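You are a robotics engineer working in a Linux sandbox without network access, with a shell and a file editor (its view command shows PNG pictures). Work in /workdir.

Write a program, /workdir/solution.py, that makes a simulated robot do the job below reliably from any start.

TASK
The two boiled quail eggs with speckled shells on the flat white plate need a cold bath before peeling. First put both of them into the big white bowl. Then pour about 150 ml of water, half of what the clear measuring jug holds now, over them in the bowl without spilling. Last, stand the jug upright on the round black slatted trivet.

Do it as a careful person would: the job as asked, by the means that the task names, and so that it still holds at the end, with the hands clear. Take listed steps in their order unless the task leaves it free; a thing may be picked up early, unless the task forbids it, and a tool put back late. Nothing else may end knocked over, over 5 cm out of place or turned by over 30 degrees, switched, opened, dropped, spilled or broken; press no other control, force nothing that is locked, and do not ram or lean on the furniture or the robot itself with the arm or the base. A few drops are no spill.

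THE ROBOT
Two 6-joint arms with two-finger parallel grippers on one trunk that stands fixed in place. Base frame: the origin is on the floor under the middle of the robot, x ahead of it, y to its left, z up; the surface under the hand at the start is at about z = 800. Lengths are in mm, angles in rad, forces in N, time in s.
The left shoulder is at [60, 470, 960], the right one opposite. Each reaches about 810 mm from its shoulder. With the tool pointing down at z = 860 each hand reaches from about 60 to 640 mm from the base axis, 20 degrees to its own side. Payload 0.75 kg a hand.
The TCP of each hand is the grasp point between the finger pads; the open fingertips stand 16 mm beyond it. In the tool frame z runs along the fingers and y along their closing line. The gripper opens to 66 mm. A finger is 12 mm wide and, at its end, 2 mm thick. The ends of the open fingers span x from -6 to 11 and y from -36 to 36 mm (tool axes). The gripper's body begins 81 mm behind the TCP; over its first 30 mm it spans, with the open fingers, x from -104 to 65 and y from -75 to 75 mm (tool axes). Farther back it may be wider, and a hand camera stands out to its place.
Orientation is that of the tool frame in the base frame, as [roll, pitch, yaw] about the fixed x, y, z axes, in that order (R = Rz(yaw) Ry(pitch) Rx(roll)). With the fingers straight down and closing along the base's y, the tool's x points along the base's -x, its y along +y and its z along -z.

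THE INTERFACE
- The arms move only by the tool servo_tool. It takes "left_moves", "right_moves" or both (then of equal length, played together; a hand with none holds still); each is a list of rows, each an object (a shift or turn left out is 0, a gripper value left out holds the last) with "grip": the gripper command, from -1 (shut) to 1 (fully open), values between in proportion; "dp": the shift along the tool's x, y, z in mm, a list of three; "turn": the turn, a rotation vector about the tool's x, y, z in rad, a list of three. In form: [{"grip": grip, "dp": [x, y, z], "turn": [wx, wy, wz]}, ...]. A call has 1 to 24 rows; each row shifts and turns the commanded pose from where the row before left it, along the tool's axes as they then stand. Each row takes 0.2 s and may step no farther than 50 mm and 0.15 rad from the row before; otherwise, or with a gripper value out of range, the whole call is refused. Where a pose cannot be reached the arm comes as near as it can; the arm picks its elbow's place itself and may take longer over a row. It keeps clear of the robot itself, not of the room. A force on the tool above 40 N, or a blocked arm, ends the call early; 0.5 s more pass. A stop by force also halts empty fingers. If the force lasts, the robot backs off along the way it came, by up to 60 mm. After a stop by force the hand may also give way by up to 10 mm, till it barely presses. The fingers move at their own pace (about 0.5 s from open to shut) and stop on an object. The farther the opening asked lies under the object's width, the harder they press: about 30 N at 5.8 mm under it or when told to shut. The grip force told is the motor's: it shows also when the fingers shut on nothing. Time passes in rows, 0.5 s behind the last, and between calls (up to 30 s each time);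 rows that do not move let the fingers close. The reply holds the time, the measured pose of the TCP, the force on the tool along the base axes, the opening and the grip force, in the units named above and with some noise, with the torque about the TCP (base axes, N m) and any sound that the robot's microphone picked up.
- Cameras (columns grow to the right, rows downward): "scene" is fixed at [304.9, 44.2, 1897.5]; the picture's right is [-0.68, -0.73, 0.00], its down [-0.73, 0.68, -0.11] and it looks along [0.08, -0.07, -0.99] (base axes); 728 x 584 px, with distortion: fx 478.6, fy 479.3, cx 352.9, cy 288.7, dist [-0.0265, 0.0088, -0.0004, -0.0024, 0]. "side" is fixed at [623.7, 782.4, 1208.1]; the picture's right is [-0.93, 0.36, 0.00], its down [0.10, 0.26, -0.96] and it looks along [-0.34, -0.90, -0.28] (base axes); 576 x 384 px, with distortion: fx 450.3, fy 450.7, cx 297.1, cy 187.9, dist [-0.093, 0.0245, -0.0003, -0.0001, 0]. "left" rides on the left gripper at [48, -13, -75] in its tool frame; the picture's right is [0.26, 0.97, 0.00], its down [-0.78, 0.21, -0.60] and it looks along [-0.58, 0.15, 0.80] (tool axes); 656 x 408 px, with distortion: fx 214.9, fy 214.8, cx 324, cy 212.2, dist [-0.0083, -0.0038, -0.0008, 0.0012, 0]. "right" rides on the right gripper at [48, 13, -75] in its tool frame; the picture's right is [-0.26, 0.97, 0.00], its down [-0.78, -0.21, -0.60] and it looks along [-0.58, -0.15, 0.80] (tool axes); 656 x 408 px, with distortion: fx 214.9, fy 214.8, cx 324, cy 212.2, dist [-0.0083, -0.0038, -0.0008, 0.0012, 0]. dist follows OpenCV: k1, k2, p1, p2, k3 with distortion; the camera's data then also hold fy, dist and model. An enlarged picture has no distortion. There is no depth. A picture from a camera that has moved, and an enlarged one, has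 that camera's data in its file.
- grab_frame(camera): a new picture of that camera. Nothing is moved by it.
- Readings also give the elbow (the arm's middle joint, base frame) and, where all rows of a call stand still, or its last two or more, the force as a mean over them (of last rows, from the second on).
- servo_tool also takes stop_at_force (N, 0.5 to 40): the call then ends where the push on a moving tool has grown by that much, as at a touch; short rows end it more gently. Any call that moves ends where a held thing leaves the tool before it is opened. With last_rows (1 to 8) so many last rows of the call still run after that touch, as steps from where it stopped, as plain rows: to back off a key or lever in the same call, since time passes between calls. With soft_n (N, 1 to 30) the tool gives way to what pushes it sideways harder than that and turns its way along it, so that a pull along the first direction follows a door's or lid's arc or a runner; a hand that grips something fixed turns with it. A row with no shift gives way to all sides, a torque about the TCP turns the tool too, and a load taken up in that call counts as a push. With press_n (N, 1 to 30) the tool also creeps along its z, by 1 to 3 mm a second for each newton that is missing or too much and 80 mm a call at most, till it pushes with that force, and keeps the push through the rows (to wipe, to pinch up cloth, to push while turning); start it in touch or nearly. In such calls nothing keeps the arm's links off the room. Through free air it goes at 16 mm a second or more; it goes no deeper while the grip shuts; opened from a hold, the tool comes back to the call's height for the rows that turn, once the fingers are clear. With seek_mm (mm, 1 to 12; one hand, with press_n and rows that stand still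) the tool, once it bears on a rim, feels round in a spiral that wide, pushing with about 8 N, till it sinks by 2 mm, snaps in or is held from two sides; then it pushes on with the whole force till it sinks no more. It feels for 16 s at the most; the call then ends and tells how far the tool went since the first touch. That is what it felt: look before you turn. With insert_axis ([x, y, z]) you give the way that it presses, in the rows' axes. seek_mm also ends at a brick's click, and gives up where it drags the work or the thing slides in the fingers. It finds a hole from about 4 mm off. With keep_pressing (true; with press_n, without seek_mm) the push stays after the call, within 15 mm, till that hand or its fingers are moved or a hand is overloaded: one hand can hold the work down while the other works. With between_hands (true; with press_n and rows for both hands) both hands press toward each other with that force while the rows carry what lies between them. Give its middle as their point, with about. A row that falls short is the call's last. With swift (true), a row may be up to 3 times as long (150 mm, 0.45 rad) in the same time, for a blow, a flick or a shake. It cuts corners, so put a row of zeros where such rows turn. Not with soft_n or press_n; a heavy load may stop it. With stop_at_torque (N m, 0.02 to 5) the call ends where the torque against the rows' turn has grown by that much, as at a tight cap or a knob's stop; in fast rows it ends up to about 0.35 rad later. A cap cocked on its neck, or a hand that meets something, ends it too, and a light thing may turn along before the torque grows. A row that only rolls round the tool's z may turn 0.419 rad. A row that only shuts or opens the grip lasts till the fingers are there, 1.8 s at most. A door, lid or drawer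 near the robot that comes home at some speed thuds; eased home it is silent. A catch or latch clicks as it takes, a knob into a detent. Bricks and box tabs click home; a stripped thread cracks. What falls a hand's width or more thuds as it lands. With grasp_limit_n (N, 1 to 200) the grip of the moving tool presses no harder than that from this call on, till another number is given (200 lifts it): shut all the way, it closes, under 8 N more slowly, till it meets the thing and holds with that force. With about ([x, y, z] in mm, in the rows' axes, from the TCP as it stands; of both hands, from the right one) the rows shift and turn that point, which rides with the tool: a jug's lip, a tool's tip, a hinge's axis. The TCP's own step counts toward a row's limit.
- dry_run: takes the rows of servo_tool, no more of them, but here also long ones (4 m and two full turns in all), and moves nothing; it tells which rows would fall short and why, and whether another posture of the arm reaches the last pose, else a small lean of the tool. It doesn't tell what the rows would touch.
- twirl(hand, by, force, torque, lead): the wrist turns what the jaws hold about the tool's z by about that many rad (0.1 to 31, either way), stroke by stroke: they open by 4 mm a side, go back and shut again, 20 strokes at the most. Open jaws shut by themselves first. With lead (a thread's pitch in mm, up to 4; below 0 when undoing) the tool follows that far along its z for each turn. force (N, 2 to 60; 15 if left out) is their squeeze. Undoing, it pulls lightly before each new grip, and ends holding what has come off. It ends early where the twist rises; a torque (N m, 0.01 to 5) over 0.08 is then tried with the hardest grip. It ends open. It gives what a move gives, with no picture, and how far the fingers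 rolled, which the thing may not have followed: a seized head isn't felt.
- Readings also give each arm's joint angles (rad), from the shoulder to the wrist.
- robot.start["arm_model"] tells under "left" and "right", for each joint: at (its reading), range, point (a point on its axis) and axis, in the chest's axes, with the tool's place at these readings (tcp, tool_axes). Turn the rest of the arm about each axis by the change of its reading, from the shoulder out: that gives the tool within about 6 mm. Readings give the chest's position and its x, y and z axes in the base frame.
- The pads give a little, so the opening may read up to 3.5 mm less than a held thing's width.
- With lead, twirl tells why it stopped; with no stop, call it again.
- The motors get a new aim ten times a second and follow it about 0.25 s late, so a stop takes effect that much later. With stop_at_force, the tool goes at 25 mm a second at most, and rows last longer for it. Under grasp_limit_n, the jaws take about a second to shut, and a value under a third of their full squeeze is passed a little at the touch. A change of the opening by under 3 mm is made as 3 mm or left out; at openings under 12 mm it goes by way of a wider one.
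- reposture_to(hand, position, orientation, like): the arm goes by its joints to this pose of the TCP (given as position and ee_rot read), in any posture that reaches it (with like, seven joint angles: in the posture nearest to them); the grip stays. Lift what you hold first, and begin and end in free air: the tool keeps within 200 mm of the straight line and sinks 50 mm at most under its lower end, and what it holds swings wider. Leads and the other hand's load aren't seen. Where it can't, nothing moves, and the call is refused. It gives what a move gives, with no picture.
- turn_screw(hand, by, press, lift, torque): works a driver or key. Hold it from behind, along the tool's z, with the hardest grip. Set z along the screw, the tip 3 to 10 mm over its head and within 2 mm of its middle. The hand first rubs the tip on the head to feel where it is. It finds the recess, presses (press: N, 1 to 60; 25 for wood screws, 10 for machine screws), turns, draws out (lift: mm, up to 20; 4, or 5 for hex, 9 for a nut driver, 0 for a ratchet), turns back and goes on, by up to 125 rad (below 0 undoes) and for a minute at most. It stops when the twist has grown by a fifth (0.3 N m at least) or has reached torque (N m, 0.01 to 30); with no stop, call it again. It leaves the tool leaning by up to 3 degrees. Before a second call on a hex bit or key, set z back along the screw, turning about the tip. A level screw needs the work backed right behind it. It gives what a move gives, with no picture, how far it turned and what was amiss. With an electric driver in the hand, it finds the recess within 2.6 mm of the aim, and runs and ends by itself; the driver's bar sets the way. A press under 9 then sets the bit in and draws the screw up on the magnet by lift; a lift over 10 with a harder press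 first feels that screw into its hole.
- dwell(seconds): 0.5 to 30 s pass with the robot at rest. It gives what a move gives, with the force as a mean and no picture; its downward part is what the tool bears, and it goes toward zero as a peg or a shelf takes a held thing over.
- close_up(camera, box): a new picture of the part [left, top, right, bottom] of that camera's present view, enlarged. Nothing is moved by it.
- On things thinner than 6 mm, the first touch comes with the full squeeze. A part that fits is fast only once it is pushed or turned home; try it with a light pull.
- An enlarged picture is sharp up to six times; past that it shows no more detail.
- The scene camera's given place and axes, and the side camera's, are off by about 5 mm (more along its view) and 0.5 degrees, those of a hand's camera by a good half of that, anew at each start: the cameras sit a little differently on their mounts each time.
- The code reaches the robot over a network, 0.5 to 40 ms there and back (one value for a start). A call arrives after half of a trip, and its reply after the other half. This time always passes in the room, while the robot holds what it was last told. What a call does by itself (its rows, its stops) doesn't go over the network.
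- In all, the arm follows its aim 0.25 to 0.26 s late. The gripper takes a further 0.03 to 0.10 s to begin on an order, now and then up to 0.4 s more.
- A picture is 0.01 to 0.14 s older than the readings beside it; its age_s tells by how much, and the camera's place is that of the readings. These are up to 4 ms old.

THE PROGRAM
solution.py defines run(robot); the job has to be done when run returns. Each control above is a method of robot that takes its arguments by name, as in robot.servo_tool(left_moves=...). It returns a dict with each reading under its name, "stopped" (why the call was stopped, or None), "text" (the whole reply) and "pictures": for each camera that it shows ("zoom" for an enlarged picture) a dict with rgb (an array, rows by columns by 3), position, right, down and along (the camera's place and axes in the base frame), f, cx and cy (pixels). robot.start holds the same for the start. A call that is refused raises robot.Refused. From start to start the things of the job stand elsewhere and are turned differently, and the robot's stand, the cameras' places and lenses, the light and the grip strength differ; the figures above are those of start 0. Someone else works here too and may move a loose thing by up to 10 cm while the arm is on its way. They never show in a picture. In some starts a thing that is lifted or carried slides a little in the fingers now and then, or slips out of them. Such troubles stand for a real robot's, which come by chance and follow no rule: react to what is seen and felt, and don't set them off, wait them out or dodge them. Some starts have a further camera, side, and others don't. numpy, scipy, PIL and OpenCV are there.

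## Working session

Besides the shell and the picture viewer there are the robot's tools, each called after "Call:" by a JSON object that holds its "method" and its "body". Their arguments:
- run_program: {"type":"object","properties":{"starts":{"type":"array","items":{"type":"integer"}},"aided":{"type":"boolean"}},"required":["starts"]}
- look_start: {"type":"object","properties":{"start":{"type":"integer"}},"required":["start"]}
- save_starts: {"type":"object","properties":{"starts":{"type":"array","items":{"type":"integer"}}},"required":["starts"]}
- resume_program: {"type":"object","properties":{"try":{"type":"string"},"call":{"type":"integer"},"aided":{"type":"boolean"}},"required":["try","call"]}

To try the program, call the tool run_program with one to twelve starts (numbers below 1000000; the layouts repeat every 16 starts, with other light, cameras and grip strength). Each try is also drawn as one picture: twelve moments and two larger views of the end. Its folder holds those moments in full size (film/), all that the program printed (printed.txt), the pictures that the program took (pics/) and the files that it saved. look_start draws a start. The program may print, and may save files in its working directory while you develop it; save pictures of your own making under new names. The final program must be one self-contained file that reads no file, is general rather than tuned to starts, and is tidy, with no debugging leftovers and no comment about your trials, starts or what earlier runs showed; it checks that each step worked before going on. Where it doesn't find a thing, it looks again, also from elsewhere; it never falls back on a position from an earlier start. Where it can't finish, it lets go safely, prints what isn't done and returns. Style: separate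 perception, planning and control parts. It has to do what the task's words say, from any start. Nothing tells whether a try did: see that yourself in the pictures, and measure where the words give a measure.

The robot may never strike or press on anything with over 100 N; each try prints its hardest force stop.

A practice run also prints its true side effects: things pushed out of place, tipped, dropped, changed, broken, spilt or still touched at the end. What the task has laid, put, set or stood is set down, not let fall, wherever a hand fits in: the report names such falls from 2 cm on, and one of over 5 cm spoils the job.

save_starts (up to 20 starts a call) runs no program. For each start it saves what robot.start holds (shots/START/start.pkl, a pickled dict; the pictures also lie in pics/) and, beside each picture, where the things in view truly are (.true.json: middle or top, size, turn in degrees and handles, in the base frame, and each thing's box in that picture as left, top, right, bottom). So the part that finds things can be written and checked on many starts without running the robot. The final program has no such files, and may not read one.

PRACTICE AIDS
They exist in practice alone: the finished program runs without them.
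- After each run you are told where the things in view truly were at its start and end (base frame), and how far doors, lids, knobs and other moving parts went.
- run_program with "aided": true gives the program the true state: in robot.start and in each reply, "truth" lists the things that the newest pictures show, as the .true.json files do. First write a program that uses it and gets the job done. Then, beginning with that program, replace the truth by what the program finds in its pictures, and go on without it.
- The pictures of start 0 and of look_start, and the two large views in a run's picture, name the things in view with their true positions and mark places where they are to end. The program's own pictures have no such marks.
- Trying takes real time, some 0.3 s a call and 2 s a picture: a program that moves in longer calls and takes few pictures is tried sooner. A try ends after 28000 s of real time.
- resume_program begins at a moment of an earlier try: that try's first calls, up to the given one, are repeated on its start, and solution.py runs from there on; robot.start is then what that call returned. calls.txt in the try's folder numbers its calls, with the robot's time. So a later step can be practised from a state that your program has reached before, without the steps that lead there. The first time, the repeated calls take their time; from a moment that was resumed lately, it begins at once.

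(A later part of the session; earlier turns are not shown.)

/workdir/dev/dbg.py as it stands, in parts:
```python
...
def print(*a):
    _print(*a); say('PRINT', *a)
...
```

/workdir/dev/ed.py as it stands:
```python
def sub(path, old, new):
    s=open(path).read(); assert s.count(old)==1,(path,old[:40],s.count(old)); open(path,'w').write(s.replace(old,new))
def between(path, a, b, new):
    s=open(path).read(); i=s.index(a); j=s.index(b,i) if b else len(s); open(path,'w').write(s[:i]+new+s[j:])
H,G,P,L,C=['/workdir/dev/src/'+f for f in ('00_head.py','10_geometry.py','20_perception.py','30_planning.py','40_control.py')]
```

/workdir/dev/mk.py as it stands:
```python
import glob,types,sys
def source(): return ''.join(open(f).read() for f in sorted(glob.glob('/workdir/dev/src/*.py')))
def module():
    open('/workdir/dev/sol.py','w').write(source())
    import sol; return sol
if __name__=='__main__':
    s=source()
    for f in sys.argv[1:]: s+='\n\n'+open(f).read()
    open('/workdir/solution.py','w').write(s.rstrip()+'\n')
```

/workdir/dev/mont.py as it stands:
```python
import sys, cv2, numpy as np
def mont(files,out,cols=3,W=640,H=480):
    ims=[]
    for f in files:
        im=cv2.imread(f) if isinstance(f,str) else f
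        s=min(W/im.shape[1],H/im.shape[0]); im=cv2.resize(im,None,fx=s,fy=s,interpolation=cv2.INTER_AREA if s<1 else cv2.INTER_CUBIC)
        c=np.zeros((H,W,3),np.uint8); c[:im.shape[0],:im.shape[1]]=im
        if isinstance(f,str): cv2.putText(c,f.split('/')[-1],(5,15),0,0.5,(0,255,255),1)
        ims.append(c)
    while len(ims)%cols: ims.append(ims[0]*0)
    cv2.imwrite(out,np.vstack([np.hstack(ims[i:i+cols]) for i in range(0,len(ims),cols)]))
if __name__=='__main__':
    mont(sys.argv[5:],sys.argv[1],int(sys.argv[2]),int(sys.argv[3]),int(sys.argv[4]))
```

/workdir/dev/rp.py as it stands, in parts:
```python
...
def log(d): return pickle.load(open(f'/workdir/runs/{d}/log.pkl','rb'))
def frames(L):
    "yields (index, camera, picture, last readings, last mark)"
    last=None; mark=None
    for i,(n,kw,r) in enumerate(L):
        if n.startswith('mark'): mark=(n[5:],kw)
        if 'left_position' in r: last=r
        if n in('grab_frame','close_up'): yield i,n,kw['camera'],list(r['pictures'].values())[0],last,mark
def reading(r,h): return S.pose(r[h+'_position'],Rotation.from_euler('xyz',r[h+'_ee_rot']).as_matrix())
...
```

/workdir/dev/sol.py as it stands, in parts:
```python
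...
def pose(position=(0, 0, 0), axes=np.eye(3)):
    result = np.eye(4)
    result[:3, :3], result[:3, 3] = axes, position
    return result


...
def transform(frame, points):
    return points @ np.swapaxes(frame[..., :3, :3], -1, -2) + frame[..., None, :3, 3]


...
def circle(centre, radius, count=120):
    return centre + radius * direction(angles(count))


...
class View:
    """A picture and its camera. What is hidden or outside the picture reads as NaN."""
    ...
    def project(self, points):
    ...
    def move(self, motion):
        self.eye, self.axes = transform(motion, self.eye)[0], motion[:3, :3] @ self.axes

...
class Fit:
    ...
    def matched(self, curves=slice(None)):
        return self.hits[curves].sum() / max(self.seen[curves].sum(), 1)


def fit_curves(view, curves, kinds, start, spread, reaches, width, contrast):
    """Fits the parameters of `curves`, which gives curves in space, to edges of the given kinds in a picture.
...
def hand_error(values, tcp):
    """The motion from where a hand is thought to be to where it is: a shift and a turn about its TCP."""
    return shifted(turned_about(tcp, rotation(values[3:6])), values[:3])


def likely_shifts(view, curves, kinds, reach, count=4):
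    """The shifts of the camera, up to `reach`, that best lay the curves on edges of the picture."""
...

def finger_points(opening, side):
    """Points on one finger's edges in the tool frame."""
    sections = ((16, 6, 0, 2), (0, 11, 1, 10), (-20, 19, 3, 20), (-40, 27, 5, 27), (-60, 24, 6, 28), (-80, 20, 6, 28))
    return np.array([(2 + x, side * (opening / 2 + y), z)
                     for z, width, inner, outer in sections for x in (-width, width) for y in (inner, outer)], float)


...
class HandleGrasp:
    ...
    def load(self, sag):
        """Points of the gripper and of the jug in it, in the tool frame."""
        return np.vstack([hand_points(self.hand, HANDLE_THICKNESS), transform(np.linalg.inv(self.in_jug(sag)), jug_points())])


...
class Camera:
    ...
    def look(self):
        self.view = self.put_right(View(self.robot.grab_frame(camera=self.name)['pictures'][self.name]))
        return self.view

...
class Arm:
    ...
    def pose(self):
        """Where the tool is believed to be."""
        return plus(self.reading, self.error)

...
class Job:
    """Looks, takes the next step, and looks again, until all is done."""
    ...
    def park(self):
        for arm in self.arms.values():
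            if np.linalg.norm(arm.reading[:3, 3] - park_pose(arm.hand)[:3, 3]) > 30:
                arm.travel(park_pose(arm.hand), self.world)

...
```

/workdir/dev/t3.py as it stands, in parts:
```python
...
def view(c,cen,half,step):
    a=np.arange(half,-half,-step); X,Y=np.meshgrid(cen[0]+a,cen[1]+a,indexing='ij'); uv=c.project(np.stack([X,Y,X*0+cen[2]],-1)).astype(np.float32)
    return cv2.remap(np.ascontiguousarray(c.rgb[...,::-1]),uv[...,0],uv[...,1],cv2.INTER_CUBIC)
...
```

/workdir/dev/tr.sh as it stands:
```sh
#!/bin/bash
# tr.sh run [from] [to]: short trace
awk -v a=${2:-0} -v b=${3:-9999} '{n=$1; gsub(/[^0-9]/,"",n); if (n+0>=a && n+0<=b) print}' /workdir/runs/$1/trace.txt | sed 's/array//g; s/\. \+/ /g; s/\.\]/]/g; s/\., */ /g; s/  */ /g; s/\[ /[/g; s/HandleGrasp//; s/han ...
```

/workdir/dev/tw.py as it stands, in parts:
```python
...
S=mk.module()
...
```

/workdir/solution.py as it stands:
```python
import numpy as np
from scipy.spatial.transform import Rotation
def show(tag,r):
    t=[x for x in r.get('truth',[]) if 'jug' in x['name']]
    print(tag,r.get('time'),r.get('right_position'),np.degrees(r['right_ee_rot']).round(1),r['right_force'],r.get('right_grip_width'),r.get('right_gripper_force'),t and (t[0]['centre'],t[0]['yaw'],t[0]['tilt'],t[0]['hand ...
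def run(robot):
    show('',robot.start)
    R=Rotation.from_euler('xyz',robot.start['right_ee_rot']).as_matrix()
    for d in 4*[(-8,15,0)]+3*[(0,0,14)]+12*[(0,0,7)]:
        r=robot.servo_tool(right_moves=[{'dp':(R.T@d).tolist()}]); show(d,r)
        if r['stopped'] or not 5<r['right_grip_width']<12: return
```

View /workdir/dev/m.png

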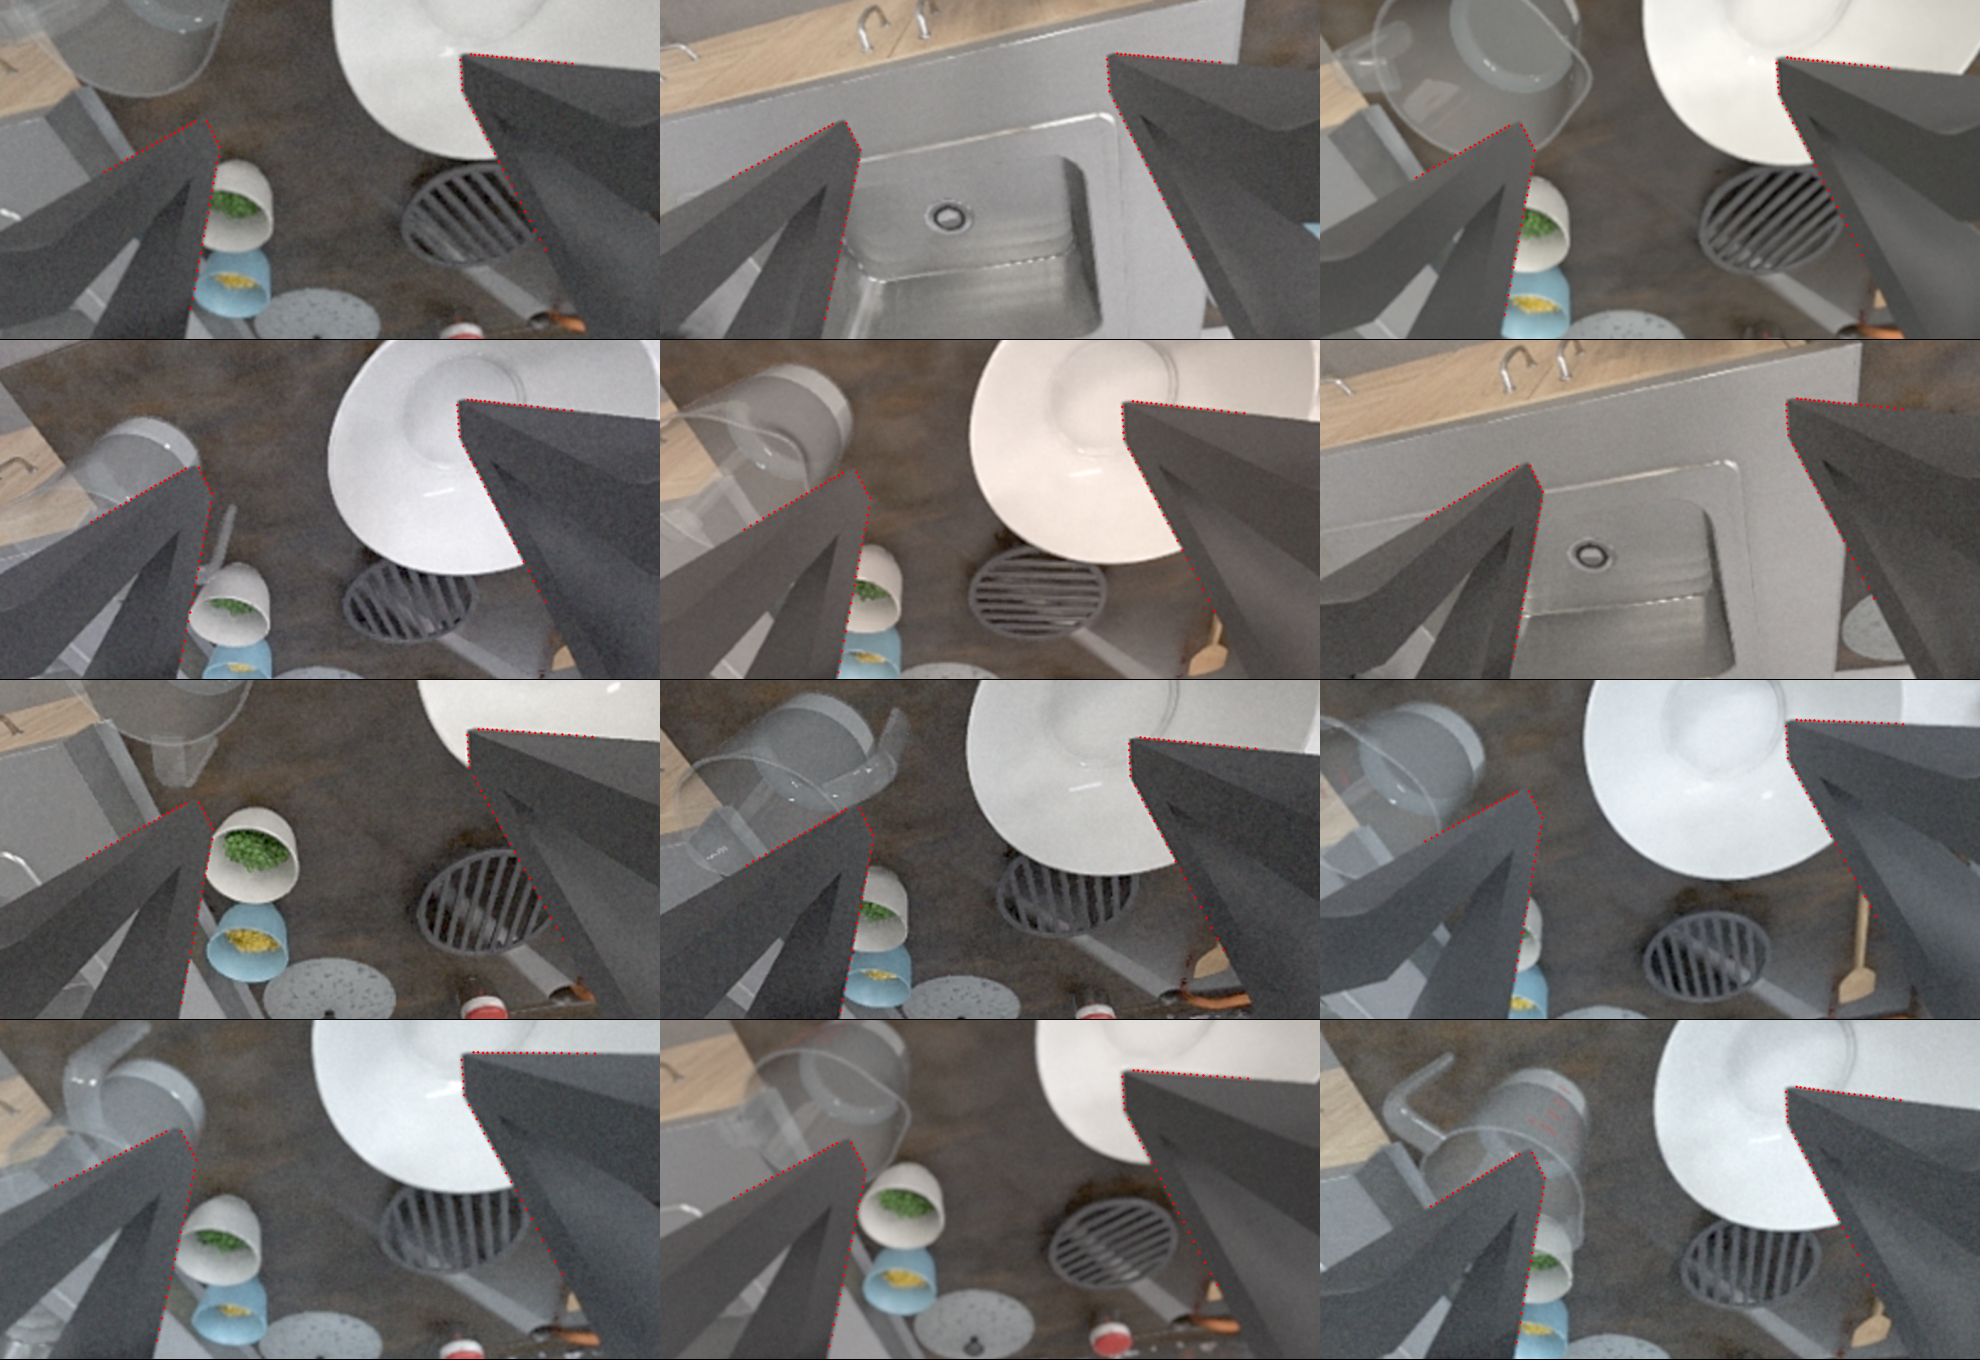

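```bash
cd /workdir/dev; cp -r src src_old5; python - <<'E'
from ed import *
sub(P,'''def finger_points(opening, side):''','''def finger_outline(opening):
    """The edges that the fingertips show to the hand's camera, in the tool frame."""
    edges = [np.linspace((13.4, 12.6, -12), (8.2, 2.0, 13), 20), np.linspace((6, 0.3, 16.2), (-2, 0.2, 15.7), 6),
             np.linspace((-3.4, 0.4, 13), (-17.8, 4.6, -25), 20)]
    return [((edge + (0, opening / 2, 0)) * (1, side, 1))[::-side] for side in (-1, 1) for edge in edges]


def sight_fingers(view, opening):
    """The motion from where a hand's camera is said to sit, in the tool frame, to where its picture of the fingers puts it."""
    edges, kinds = finger_outline(opening), 6 * ['drop']
    fits = [fit_curves(view, lambda v: [transform(np.linalg.inv(hand_error(v, view.eye)), edge) for edge in edges], kinds,
                       (*shift, 0, 0, 0), (2.5, 2, 3, 0.006, 0.006, 0.006), (2.5, 1.5, 1.2), 0.5, 0.15)
            for shift in likely_shifts(view, edges, kinds, 9)]
    fit = max(fits, key=lambda fit: fit.hits.sum())
    return hand_error(fit.values, view.eye) if fit.matched() > 0.5 else pose()


def finger_points(opening, side):''')
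E
cat tw.py; cat > mt5.py <<'E'
from rp import *
import glob,os,time
g,M=pickle.load(open('mount.pkl','rb'))
D=[]
for d in sorted(glob.glob('/workdir/runs/02[1-3]*')):
    run=os.path.basename(d); st=log(run)[0][2]
    for h in ('left','right'):
        v=S.View(st['pictures'][h]); v.move(np.linalg.inv(reading(st,h))); t=time.time()
        m=S.sight_fingers(v,st[h+'_grip_width']); t=time.time()-t
        e=m[:3,3]; j=S.hand_error(M[run,h],v.eye)[:3,3]; D.append(e-j)
        print(run,h,e.round(1),j.round(1),'!!!' if np.linalg.norm(e-j)>2.5 else '')
print(t,np.mean(D,0),np.std(D,0))
E
python mt5.py
```

```text
import pickle,numpy as np,mk
S=mk.module()
TR=pickle.load(open('/workdir/dev/truth.pkl','rb'))
CUP={1:(530,-140),3:(580,-290),5:(530,-190),13:(530,-140)}
PL={3:(430,250),6:(380,100),10:(380,100)}
def world(i,yaw=None):
    T=TR[i]['T']; j=T['measuring jug'][0]; y=np.radians(j['yaw'] if yaw is None else yaw)
    c=np.array(j['centre'])-15*S.direction(y)
    cup=T['cup of peas'][0]['centre'][:2] if 'cup of peas' in T else CUP[i]
    pl=T['side plate'][0]['centre'] if 'side plate' in T else PL[i]
    w=S.World(bowl=S.at_height(T['serving bowl'][0]['centre'],S.BOWL_RIM),plate=S.at_height(pl,S.PLATE_RIM),trivet=S.at_height(T['trivet'][0]['centre'],818),
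      jug=S.pose(S.at_height(c,800),S.rot('z',y+np.pi)),cups=[S.at_height(cup,874),S.at_height(np.add(cup,[125,-45]),874)],
      eggs=[S.Egg(np.array(e['centre']),np.radians(e['yaw'])) for e in T.get('quail egg',[])])
    return w,TR[i]['eye']
def show(cost,leg,w):
    if leg is None: return 'NONE'
    g=leg.grasp
    return f"cost {cost:.2f} {g.hand} side {g.side} pitch {g.pitch} skew {g.skew} flip {g.flip} pour {None if leg.heading is None else round(np.degrees(leg.heading))} restyaw {np.degrees(S.bearing(leg.rest[:3,0])):.0f} off {S.span(leg.rest[:3,3],w.trivet):.0f} h {leg.height}"
021_start1 left [-0.1  0.3 -1.2] [-0.2  0.5 -1.3] 
021_start1 right [0.8 0.9 1.4] [0.7 1.  1.7] 
021_start2 left [1.8 2.8 2.5] [1.8 2.8 2.6] 
021_start2 right [0. 0. 0.] [0.2 0.3 4.2] !!!
021_start3 left [0. 0. 0.] [-0.5 -0.2  4.3] !!!
021_start3 right [ 3.3  0.2 -3.4] [ 3.3  0.  -3.6] 
021_start4 left [ 0.4 -1.  -1.4] [ 0.4 -0.8 -1.4] 
021_start4 right [ 2.   0.6 -4.2] [ 1.1 -0.4 -0.4] !!!
021_start5 left [0. 0. 0.] [-3.5  2.4  1.5] !!!
021_start5 right [-2.  -0.2  3.9] [-1.9 -0.5  4. ] 
021_start7 left [-1.3  0.8 -0.2] [-1.5  0.6  1.5] 
021_start7 right [-0.2 -0.9  0.6] [-0.1 -1.1  0.6] 
022_start32 left [ 1.  -1.7 -3.3] [ 1.7 -1.  -6.6] !!!
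022_start32 right [-1.6  2.   3.9] [-1.8  2.1  4. ] 
022_start34 left [-0.7 -0.4  7. ] [-1.   0.1  2.4] !!!
022_start34 right [ 3.5 -1.3  0.1] [ 3.6 -1.6 -2.3] 
022_start35 left [ 2.   1.5 -1.7] [ 2.   1.6 -1.7] 
022_start35 right [1.9 2.  0.9] [ 3.   1.3 -1.9] !!!
022_start37 left [-4.1  2.3  8.2] [-1.6  1.4 -2. ] !!!
022_start37 right [-0.2 -1.9  5. ] [-0.2 -1.9  5.3] 
022_start38 left [0. 0. 0.] [-1.9  0.   0.1] 
022_start38 right [ 2.7 -0.6 -0.4] [ 3.   0.  -1.7] 
022_start40 left [0. 0. 0.] [ 0.9 -1.3 -3.9] !!!
022_start40 right [-2.9 -1.6  3.6] [-2.9 -1.7  3.5] 
022_start41 left [0.4 3.  1.1] [0.4 3.1 1.2] 
022_start41 right [ 3.2 -1.2 -0.9] [ 3.3 -1.2 -1. ] 
022_start42 left [0. 0. 0.] [ 2.7  1.6 -2.6] !!!
022_start42 right [-4.8  1.   7.1] [-4.2  0.3  9.9] !!!
022_start43 left [ 2.2 -0.2 -1.7] [ 2.1 -0.3 -1.5] 
022_start43 right [0.4 0.  1.3] [0.3 0.1 1.5] 
022_start44 left [-5.8  2.8 11.2] [-3.6  0.6  2.3] !!!
022_start44 right [ 1.3 -0.7 -1. ] [ 1.2 -0.7 -1. ] 
022_start45 left [0. 0. 0.] [-1.  -0.3  2.7] !!!
022_start45 right [-5.5 -1.4  3.7] [-4.4 -1.7  5.7] 
022_start46 left [-0.9 -1.  -1.6] [-0.7 -0.7 -2.5] 
022_start46 right [1.2 0.  8.4] [ 1.4 -0.2  8.1] 
023_start48 left [ 1.5 -1.   0.8] [ 2.4 -0.7  1. ] 
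023_start48 right [ 1.  -1.8 -3.1] [ 0.8 -1.9 -4.4] 
023_start49 left [ 1.2  0.1 -5. ] [ 1.1  1.1 -5.6] 
023_start49 right [-1.4  1.8  0. ] [-1.3  1.7 -0.1] 
023_start50 left [-0.7  3.8 -2.2] [-0.7  4.  -3.1] 
023_start50 right [ 1.5  0.7 -2.6] [ 1.4  0.7 -2.6] 
023_start51 left [ 2.9 -3.1  2.4] [ 2.8 -3.1  2.5] 
023_start51 right [ 1.7  0.1 -0. ] [ 2.4 -0.3 -2. ] 
023_start52 left [-0.6 -4.8 -1.4] [-0.5 -4.5 -2.5] 
023_start52 right [-0.2 -1.   2.8] [ 0.2 -1.2  2.3] 
023_start53 left [-1.7 -1.   1. ] [-1.5 -0.6 -0.4] 
023_start53 right [ 2.2 -1.9 -1.2] [ 2.2 -1.9 -1.1] 
023_start54 left [-3.4  3.1  3.1] [-3.5  3.4  2.7] 
023_start54 right [-1.5 -1.5  1.9] [-1.4 -1.2  2.4] 
023_start55 left [ 0.4  1.4 -2.3] [ 0.1  1.6 -5.5] !!!
023_start55 right [ 0.1 -0.5  3.4] [ 0.4 -0.8  2.9] 
023_start56 left [0.6 2.4 1.5] [ 3.1 -1.  -6.3] !!!
023_start56 right [0. 0. 0.] [-1.4 -2.6 -4.5] !!!
023_start57 left [-1.9  4.7 -4.8] [-2.   4.7 -4. ] 
023_start57 right [-7.5  1.2  4.9] [-6.8  0.6  2.5] !!!
023_start58 left [ 3.7  0.3 -3. ] [ 3.6  0.1 -3. ] 
023_start58 right [-2.3  0.5  3.2] [-1.7  0.8  2.6] 
023_start63 left [-6.5 -2.  -2.9] [-4.4 -1.2 -4.1] !!!
023_start63 right [ 3.  -1.9 -1.7] [ 3.  -1.9 -1.5] 
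0.28546857833862305 [-0.17  0.09  0.73] [0.95 0.82 2.61]
```

```bash
cd /workdir/dev; cat > xm.py <<'E'
def _run(robot):
    job = Job(robot)
    job.park()
    for a in job.arms.values(): a.camera.look()
E
python - <<'E'
import mk
s=mk.source()+'\n\n'+open('dbg.py').read()+'\n'+open('xm.py').read()
open('/workdir/solution.py','w').write(s)
E
```

```text
(no output)
```

Call:
{"method": "run_program", "body": {"starts": [37,44,56,34,5,42,63,57], "aided": true}}

```text
start 37: the program ran to its end; ended at 8 s after 4 calls; force stops 0; side effects: none; picture: runs/029_start37/film.png
truly, at the start (base frame, mm): quail egg middle [428.0, 355.0, 819.0], turned -76.0 degrees; serving bowl middle [370.0, 110.0, 850.0], turned -90.0 degrees; quail egg middle [358.0, 334.0, 819.0], turned 119.0 degrees; measuring jug middle [370.0, -164.0, 872.0], turned -13.0 degrees; trivet middle [659.0, 102.0, 809.0], turned 95.0 degrees; side plate middle [380.0, 350.0, 810.0], turned -90.0 degrees; right burner knob middle [539.0, 482.0, 851.0], turned to 0.0 degrees (shut 0.0, open 160.0); cup of peas middle [530.0, -190.0, 838.0], turned -90.0 degrees
truly, at the end (base frame, mm): quail egg middle [428.0, 355.0, 819.0], turned -76.0 degrees; serving bowl middle [370.0, 110.0, 850.0], turned -90.0 degrees; quail egg middle [358.0, 334.0, 819.0], turned 119.0 degrees; measuring jug middle [370.0, -164.0, 872.0], turned -13.0 degrees; trivet middle [659.0, 102.0, 809.0], turned 95.0 degrees
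truly, parts that move: right burner knob turns from 0 (shut) to 160 (open) degrees: 0 at the start, 0 to 0 on the way, 0 at the end

start 44: the program ran to its end; ended at 7 s after 4 calls; force stops 0; side effects: none; picture: runs/029_start44/film.png
truly, at the start (base frame, mm): quail egg middle [426.0, 300.0, 819.0], turned -48.0 degrees; serving bowl middle [370.0, 60.0, 850.0], turned -90.0 degrees; quail egg middle [359.0, 248.0, 819.0], turned 82.0 degrees; measuring jug middle [341.0, -177.0, 872.0], turned 157.0 degrees; trivet middle [631.0, 22.0, 809.0], turned 84.0 degrees; side plate middle [380.0, 300.0, 810.0], turned -90.0 degrees; right burner knob middle [539.0, 432.0, 851.0], turned to 0.0 degrees (shut 0.0, open 160.0); cup of peas middle [530.0, -240.0, 838.0], turned -90.0 degrees
truly, at the end (base frame, mm): quail egg middle [426.0, 300.0, 819.0], turned -48.0 degrees; serving bowl middle [370.0, 60.0, 850.0], turned -90.0 degrees; quail egg middle [359.0, 248.0, 819.0], turned 82.0 degrees; measuring jug middle [341.0, -177.0, 872.0], turned 157.0 degrees; trivet middle [631.0, 22.0, 809.0], turned 84.0 degrees
truly, parts that move: right burner knob turns from 0 (shut) to 160 (open) degrees: 0 at the start, 0 to 0 on the way, 0 at the end

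start 56: the program ran to its end; ended at 6 s after 4 calls; force stops 0; side effects: none; picture: runs/029_start56/film.png
truly, at the start (base frame, mm): quail egg middle [422.0, 126.0, 819.0], turned -101.0 degrees; serving bowl middle [370.0, -140.0, 850.0], turned -90.0 degrees; quail egg middle [372.0, 114.0, 819.0], turned -139.0 degrees; measuring jug middle [337.0, -433.0, 872.0], turned -20.0 degrees; trivet middle [692.0, -216.0, 809.0], turned -4.0 degrees; side plate middle [380.0, 100.0, 810.0], turned -90.0 degrees; right burner knob middle [539.0, 232.0, 851.0], turned to 0.0 degrees (shut 0.0, open 160.0)
truly, at the end (base frame, mm): quail egg middle [422.0, 126.0, 819.0], turned -101.0 degrees; serving bowl middle [370.0, -140.0, 850.0], turned -90.0 degrees; quail egg middle [372.0, 114.0, 819.0], turned -139.0 degrees; measuring jug middle [337.0, -433.0, 872.0], turned -20.0 degrees; trivet middle [692.0, -216.0, 809.0], turned -4.0 degrees
truly, parts that move: right burner knob turns from 0 (shut) to 160 (open) degrees: 0 at the start, 0 to 0 on the way, 0 at the end

start 34: the program ran to its end; ended at 9 s after 5 calls; force stops 0; side effects: none; picture: runs/029_start34/film.png
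truly, at the start (base frame, mm): quail egg middle [407.0, 80.0, 819.0], turned 60.0 degrees; serving bowl middle [370.0, -140.0, 850.0], turned -90.0 degrees; quail egg middle [343.0, 127.0, 819.0], turned -122.0 degrees; measuring jug middle [338.0, -384.0, 872.0], turned -104.0 degrees; trivet middle [638.0, -173.0, 809.0], turned -49.0 degrees; left burner knob middle [539.0, 600.0, 851.0], turned to 0.0 degrees (shut 0.0, open 160.0)
truly, at the end (base frame, mm): quail egg middle [407.0, 80.0, 819.0], turned 60.0 degrees; serving bowl middle [370.0, -140.0, 850.0], turned -90.0 degrees; quail egg middle [343.0, 127.0, 819.0], turned -122.0 degrees; measuring jug middle [338.0, -384.0, 872.0], turned -104.0 degrees; trivet middle [638.0, -173.0, 809.0], turned -49.0 degrees
truly, parts that move: left burner knob turns from 0 (shut) to 160 (open) degrees: 0 at the start, 0 to 0 on the way, 0 at the end

start 5: the program ran to its end; ended at 11 s after 5 calls; force stops 0; side effects: none; picture: runs/029_start5/film.png
truly, at the start (base frame, mm): quail egg middle [428.0, 355.0, 819.0], turned -76.0 degrees; serving bowl middle [370.0, 110.0, 850.0], turned -90.0 degrees; quail egg middle [358.0, 334.0, 819.0], turned 119.0 degrees; measuring jug middle [370.0, -164.0, 872.0], turned -13.0 degrees; trivet middle [659.0, 102.0, 809.0], turned 96.0 degrees; right burner knob middle [539.0, 482.0, 851.0], turned to 0.0 degrees (shut 0.0, open 160.0); side plate middle [380.0, 350.0, 810.0], turned -90.0 degrees; burner cap middle [765.0, 482.0, 908.0], turned -90.0 degrees; pan support middle [772.0, 472.0, 910.0], turned -54.0 degrees
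truly, at the end (base frame, mm): quail egg middle [428.0, 355.0, 819.0], turned -76.0 degrees; serving bowl middle [370.0, 110.0, 850.0], turned -90.0 degrees; quail egg middle [358.0, 334.0, 819.0], turned 119.0 degrees; measuring jug middle [370.0, -164.0, 872.0], turned -13.0 degrees; trivet middle [659.0, 102.0, 809.0], turned 96.0 degrees
truly, parts that move: right burner knob turns from 0 (shut) to 160 (open) degrees: 0 at the start, 0 to 0 on the way, 0 at the end

start 42: the program ran to its end; ended at 11 s after 5 calls; force stops 0; side effects: none; picture: runs/029_start42/film.png
truly, at the start (base frame, mm): quail egg middle [363.0, 50.0, 819.0], turned -19.0 degrees; serving bowl middle [370.0, -140.0, 850.0], turned -90.0 degrees; quail egg middle [381.0, 140.0, 819.0], turned 51.0 degrees; measuring jug middle [370.0, -455.0, 872.0], turned -91.0 degrees; trivet middle [694.0, -188.0, 809.0], turned -65.0 degrees; left burner knob middle [539.0, 600.0, 851.0], turned to 0.0 degrees (shut 0.0, open 160.0); cup of peas middle [530.0, -440.0, 838.0], turned -90.0 degrees; skimmer middle [735.0, 513.0, 1042.0], turned -121.0 degrees; right burner knob middle [539.0, 232.0, 851.0], turned to 0.0 degrees (shut 0.0, open 160.0); aluminium pot middle [765.0, 600.0, 984.0], turned -90.0 degrees; cup of sweetcorn middle [655.0, -485.0, 838.0], turned -90.0 degrees; gas stove middle [736.0, 410.0, 855.0], turned -90.0 degrees; quail egg middle [794.0, 577.0, 979.0], turned -166.0 degrees; quail egg middle [776.0, 647.0, 985.0], turned 58.0 degrees; quail egg middle [786.0, 620.0, 975.0], turned -61.0 degrees; pan support middle [765.0, 587.0, 910.0], turned -90.0 degrees
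truly, at the end (base frame, mm): quail egg middle [363.0, 50.0, 819.0], turned -19.0 degrees; serving bowl middle [370.0, -140.0, 850.0], turned -90.0 degrees; quail egg middle [381.0, 140.0, 819.0], turned 51.0 degrees; measuring jug middle [370.0, -455.0, 872.0], turned -91.0 degrees; trivet middle [694.0, -188.0, 809.0], turned -65.0 degrees
truly, parts that move: left burner knob turns from 0 (shut) to 160 (open) degrees: 0 at the start, 0 to 0 on the way, 0 at the end; right burner knob turns from 0 (shut) to 160 (open) degrees: 0 at the start, 0 to 0 on the way, 0 at the end

start 63: the program ran to its end; ended at 9 s after 4 calls; force stops 0; side effects: none; picture: runs/029_start63/film.png
truly, at the start (base frame, mm): quail egg middle [415.0, 275.0, 819.0], turned -144.0 degrees; serving bowl middle [370.0, 10.0, 850.0], turned -90.0 degrees; quail egg middle [358.0, 301.0, 819.0], turned 112.0 degrees; measuring jug middle [365.0, -242.0, 872.0], turned -146.0 degrees; trivet middle [628.0, -37.0, 809.0], turned -7.0 degrees; side plate middle [380.0, 250.0, 810.0], turned -90.0 degrees; cup of peas middle [530.0, -290.0, 838.0], turned -90.0 degrees
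truly, at the end (base frame, mm): quail egg middle [415.0, 275.0, 819.0], turned -144.0 degrees; serving bowl middle [370.0, 10.0, 850.0], turned -90.0 degrees; quail egg middle [358.0, 301.0, 819.0], turned 112.0 degrees; measuring jug middle [365.0, -242.0, 872.0], turned -146.0 degrees; trivet middle [628.0, -37.0, 809.0], turned -7.0 degrees

start 57: the program ran to its end; ended at 7 s after 4 calls; force stops 0; side effects: none; picture: runs/029_start57/film.png
truly, at the start (base frame, mm): quail egg middle [325.0, 271.0, 819.0], turned -81.0 degrees; serving bowl middle [370.0, 60.0, 850.0], turned -90.0 degrees; quail egg middle [394.0, 243.0, 819.0], turned 32.0 degrees; measuring jug middle [362.0, -239.0, 872.0], turned 149.0 degrees; trivet middle [620.0, 20.0, 809.0], turned 0.0 degrees; side plate middle [380.0, 300.0, 810.0], turned -90.0 degrees; cup of peas middle [530.0, -240.0, 838.0], turned -90.0 degrees; right burner knob middle [539.0, 432.0, 851.0], turned to 0.0 degrees (shut 0.0, open 160.0)
truly, at the end (base frame, mm): quail egg middle [325.0, 271.0, 819.0], turned -81.0 degrees; serving bowl middle [370.0, 60.0, 850.0], turned -90.0 degrees; quail egg middle [394.0, 243.0, 819.0], turned 32.0 degrees; measuring jug middle [362.0, -239.0, 872.0], turned 149.0 degrees; trivet middle [620.0, 20.0, 809.0], turned 0.0 degrees
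truly, parts that move: right burner knob turns from 0 (shut) to 160 (open) degrees: 0 at the start, 0 to 0 on the way, 0 at the end
```

```bash
cd /workdir/dev; cat > mt6.py <<'E'
from rp import *
import glob,os,time
g,M=pickle.load(open('mount.pkl','rb'))
ims=[]
for d in sorted(glob.glob('/workdir/runs/029*')):
    run=os.path.basename(d); L=log(run)
    for i,n,h,p,st,mark in frames(L):
        v=S.View(p); v.move(np.linalg.inv(reading(st,h)))
        m=S.sight_fingers(v,st[h+'_grip_width'])
        old=[k for k in M if k[0].endswith(run[4:]) and k[1]==h][0]
        e=m[:3,3]; j=S.hand_error(M[old],v.eye)[:3,3]
        print(run,h,e.round(1),j.round(1),'!!!' if np.linalg.norm(e-j)>2.5 else '')
        v.move(m); k=2; im=cv2.resize((255*(v.rgb[...,::-1]/255)**0.6).astype(np.uint8),None,fx=k,fy=k,interpolation=cv2.INTER_CUBIC)
        for q in v.project(np.vstack(S.finger_outline(st[h+'_grip_width']))): cv2.circle(im,tuple(((q+.5)*k-.5).astype(int)),1,(0,0,255),-1)
        ims.append(im[k*80:k*320,k*130:k*520])
mont(ims,'m.png',4,490,300)
E
python mt6.py
```

```text
029_start34 left [0. 0. 0.] [-1.   0.   2.4] !!!
029_start34 right [ 2.5 -1.5 -0.1] [ 3.6 -1.5 -2.3] 
029_start37 left [-7.7 -2.4 10.2] [-1.6  1.4 -2. ] !!!
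029_start37 right [-0.5 -1.2  4.6] [-0.2 -1.9  5.3] 
029_start42 left [-1.6  5.4  4.4] [ 2.7  1.6 -2.6] !!!
029_start42 right [-4.5 -1.1  7.1] [-4.2  0.3  9.9] !!!
029_start44 left [-3.   1.3  2.2] [-3.6  0.6  2.3] 
029_start44 right [ 2.5 -0.5 -1. ] [ 1.2 -0.7 -1. ] 
029_start5 left [-1.8  1.4  0.3] [-3.5  2.4  1.5] 
029_start5 right [-2.9 -1.2  3.6] [-1.9 -0.5  4. ] 
029_start56 left [0. 0. 0.] [ 3.1 -1.  -6.3] !!!
029_start56 right [-2.  -3.7 -3.7] [-1.4 -2.6 -4.5] 
029_start57 left [-3.6  0.7  5.8] [-2.   4.7 -4. ] !!!
029_start57 right [-7.7 -0.7  5.2] [-6.8  0.6  2.5] !!!
029_start63 left [-9.5 -2.7 10.1] [-4.4 -1.2 -4.1] !!!
029_start63 right [ 3.8 -2.7 -2.3] [ 3.  -1.9 -1.5] 
```

View /workdir/dev/m.png

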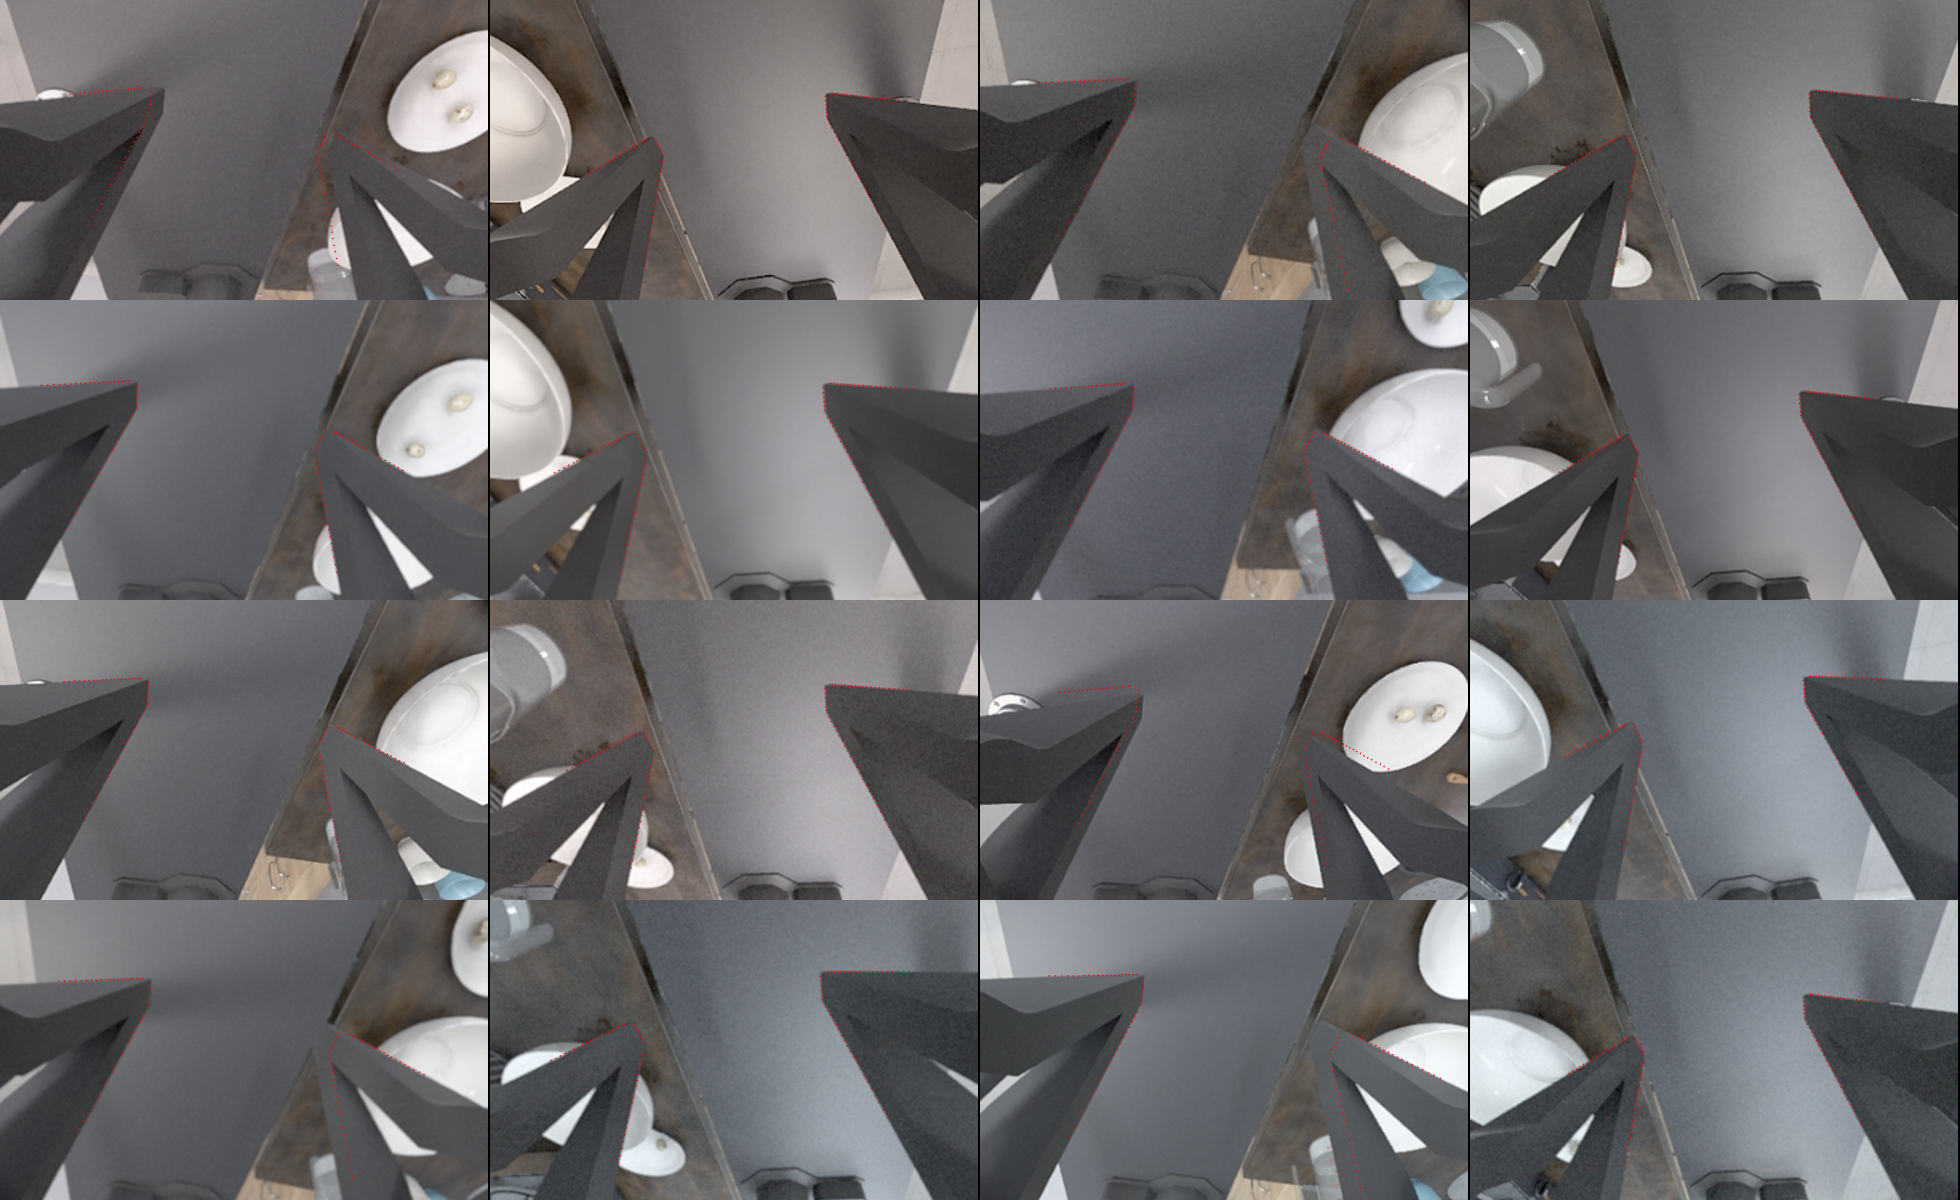

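```bash
cd /workdir/dev; ./tr.sh 023_start56 0 140 | cut -c1-220; cat /workdir/runs/023_start56/printed.txt
```

```text
[7] SURVEY bowl [363 -139 898] plate [373 99 818] trivet [681 -215 818] jug [317 -427 800] 160 eggs [([415 125]), ([366 113])] cups 2
[7] PICK right [366 113 819] 0.73 0.38
[10] error right [-0.6 -5.8 0.8] [1.6 4.5 -0.3] at [353 85 941]
[10] egg shift [-1 0.5 0 ] 4
[12] reach [364 113 870] miss [0.3 0.5 -0.6] [0.3 -0 -0 ] lag [-1 2 1] w 44.2
[13] egg shift [2.1 2.5 0 ] 1
[15] reach [366 115 852] miss [1.3 0 4.3] [-0.1 0.2 -0.2] lag [1 2 1] w 44.2
[17] reach [366 115 828] miss [-0.1 -1.5 0.1] [0.2 -0.2 0.1] lag [1 1 1] w 44.2
[19] closed 25.6
[20] reach [353 87 940] miss [-1.6 0.5 15.2] [2 -0.6 -0 ] lag [-1 0 20] w 25.6
[21] reach [350 77 947] miss [-0.7 -0.4 0.5] [2 -0.7 0.3] lag [-1 -0 21] w 25.6
[23] error right [-7 5.1 2.3] [1.7 2.5 0.1] at [378 -144 1005]
[25] reach [381 -154 944] miss [-1.3 0.1 -4.4] [-0.2 0.3 0 ] lag [-2 -0 -4] w 25.0
[26] bowl moved False
[29] reach [381 -154 850] miss [-1.1 -0.7 0.7] [-0.1 0.1 0 ] lag [-4 -1 -6] w 25.0
[31] reach [381 -154 832] miss [0.7 -0.9 0.5] [0.2 -0.1 0 ] lag [-3 -3 -6] w 25.0
[33] reach [381 -153 950] miss [1.1 1.5 7.2] [1.3 -1.2 -0.1] lag [1 1 14] w 37.8
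[39] SURVEY bowl [363 -139 898] plate [373 100 818] trivet [681 -215 818] jug [317 -426 800] 160 eggs [([378 -163]), ([416 125])] cups 2
[39] PICK left [416 125 819] 4.57 0
[42] error left [-8.2 6.5 1.8] [2 -2 -0.1] at [402 131 956]
[42] egg shift [-1 -0.7 0 ] -9
[44] reach [414 122 870] miss [1.1 0.9 -1.2] [0.1 -0.1 0.1] lag [1 3 -8] w 44.2
[45] egg shift [-1 -0.4 0 ] 2
[46] reach [413 122 852] miss [-0.7 1.2 0 ] [0.2 -0 0 ] lag [0 4 -8] w 44.2
[49] reach [413 122 828] miss [-1.4 0.8 -1.9] [0.2 0.1 -0 ] lag [-2 5 -11] w 43.8
[51] closed 25.0
[52] reach [414 123 950] miss [1.9 -0.3 11.7] [-1.4 -1.7 -0.1] lag [2 -0 17] w 25.0
[55] error left [0.9 2.9 1.8] [1.2 0.3 -0 ] at [335 104 942]
[57] reach [332 101 864] miss [-2 1.1 -2.4] [0.1 -0.1 0.1] lag [-2 3 -9] w 24.0
[58] bowl moved False
[61] reach [332 101 848] miss [-0.3 -0.2 0.6] [0 -0 0.1] lag [-3 3 -9] w 24.0
[63] reach [332 101 830] miss [-0.1 -0.1 0.5] [0 -0 0.1] lag [-3 3 -8] w 24.0
[65] reach [332 101 950] miss [2 -1.2 7.2] [-1.4 -1 -0.1] lag [2 -1 14] w 38.1
[72] SURVEY bowl [363 -139 898] plate [372 100 818] trivet [681 -215 818] jug [317 -427 800] 160 eggs [([378 -163]), ([321 104])] cups 2
[72] PICK right [321 104 819] 0.95 0.25
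[75] error right [-0.4 -5.1 1.9] [1.6 4.5 -0.2] at [309 77 946]
[75] egg shift [-1.5 -1 0 ] 18
[77] reach [320 103 870] miss [1 2.6 4.5] [0.7 -0.2 -0.1] lag [-0 3 -1] w 43.8
[78] egg shift [1.2 1.7 0 ] 7
[80] reach [321 104 852] miss [0.3 -1.8 2 ] [-0 -0 -0.2] lag [0 -0 2] w 43.8
[83] reach [321 104 828] miss [-1.1 -1.6 -3.5] [-0.5 0.1 0.3] lag [-1 -3 -7] w 44.2
[85] closed 25.3
[86] reach [310 79 941] miss [-1.7 2.2 16.6] [2.4 -0.7 -0.4] lag [-1 2 21] w 25.0
[87] reach [308 68 947] miss [-0.4 2.3 4.1] [2.2 -0.5 -0.1] lag [-0 2 25] w 25.0
[89] error right [-3.4 13.4 -1.2] [-1 4 0.2] at [362 -97 1001]
[91] reach [362 -115 944] miss [1.1 -1.2 1.2] [0.5 -0.5 0.1] lag [0 -2 10] w 25.0
[92] bowl moved False
[95] reach [362 -115 850] miss [-0.9 0.6 -1.3] [-0 0.1 0.2] lag [-2 -2 -6] w 25.0
[97] reach [362 -115 832] miss [-0.8 0.6 0.8] [-0 0.1 0.1] lag [-4 -1 -5] w 25.0
[99] reach [363 -115 950] miss [0.9 1.6 8.1] [1.3 -0.9 0.1] lag [1 1 15] w 38.1
[105] SURVEY bowl [363 -139 898] plate [371 99 818] trivet [681 -215 818] jug [317 -426 800] 160 eggs [([377 -177]), ([359 -137])] cups 2
[105] PLAN 1.45 ('right', side=-1, pitch=1.08, skew=0.0, flip=True) pour 165 rest [681 -215 818] 130 h 873.0
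[109] error right [1.6 -9.5 6.4] [3.4 -1.9 -3.5] at [390 -519 975]
[109] content 294
[110] reach [387 -512 968] miss [0.8 -1.5 3.1] [-1.6 0.2 -0 ] lag [1 -1 2] w 28.2
[112] reach [387 -512 918] miss [-0.5 -1.8 0.2] [0 0.1 -0.2] lag [-2 -3 -2] w 28.2
[113] error right [3.6 -8.9 7.6] [2.5 -1.7 -3.5] at [389 -509 919]
[113] content 262
[116] STOP stopped in row 4 (right hand): the force on the tool passed its limit at 50 N (the readings are from after the stop); the commanded pose is now the measured one
[116] let go at [317 -426 800] lag [0 0 0] 
[119] reach [387 -512 918] miss [0.2 -0.9 -0.2] [-0.7 -0.5 0.2] lag [2 -3 8] w 28.2
[120] reach [387 -512 968] miss [-1.1 0.4 0.9] [0 0.3 0.2] lag [1 -2 9] w 28.2
[120] PRINT AGAIN the right arm was stopped.
[127] SURVEY bowl [363 -139 898] plate [371 99 818] trivet [681 -215 818] jug [317 -427 800] 161 eggs [([377 -177]), ([359 -137])] cups 2
[127] PLAN 1.75 ('right', side=1, pitch=0.87, skew=0.0, flip=False) pour -30 rest [681 -215 818] -30 h 935.0
[131] error right [-10 6.8 -9 ] [2.3 2.8 -1.4] at [411 -405 1009]
[131] content 262
[132] reach [423 -412 1019] miss [3 -0 1.8] [0.3 -0.3 0.1] lag [2 -0 1] w 28.2
[134] reach [423 -412 929] miss [-1 1.2 0.2] [-0.1 0.4 -0.1] lag [-2 1 -3] w 28.2
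[135] error right [-14.6 5.6 -7.9] [2.7 2.7 -1.3] at [419 -415 930]
[135] content 287
[138] reach [407 -457 889] miss [0 -1.9 -0.5] [-0.1 -0.2 -0.4] lag [-2 -3 -3] w 28.2
[140] closed 9.0
Looking again, because the right arm was stopped.
Done, with about 153 ml in the bowl.
```

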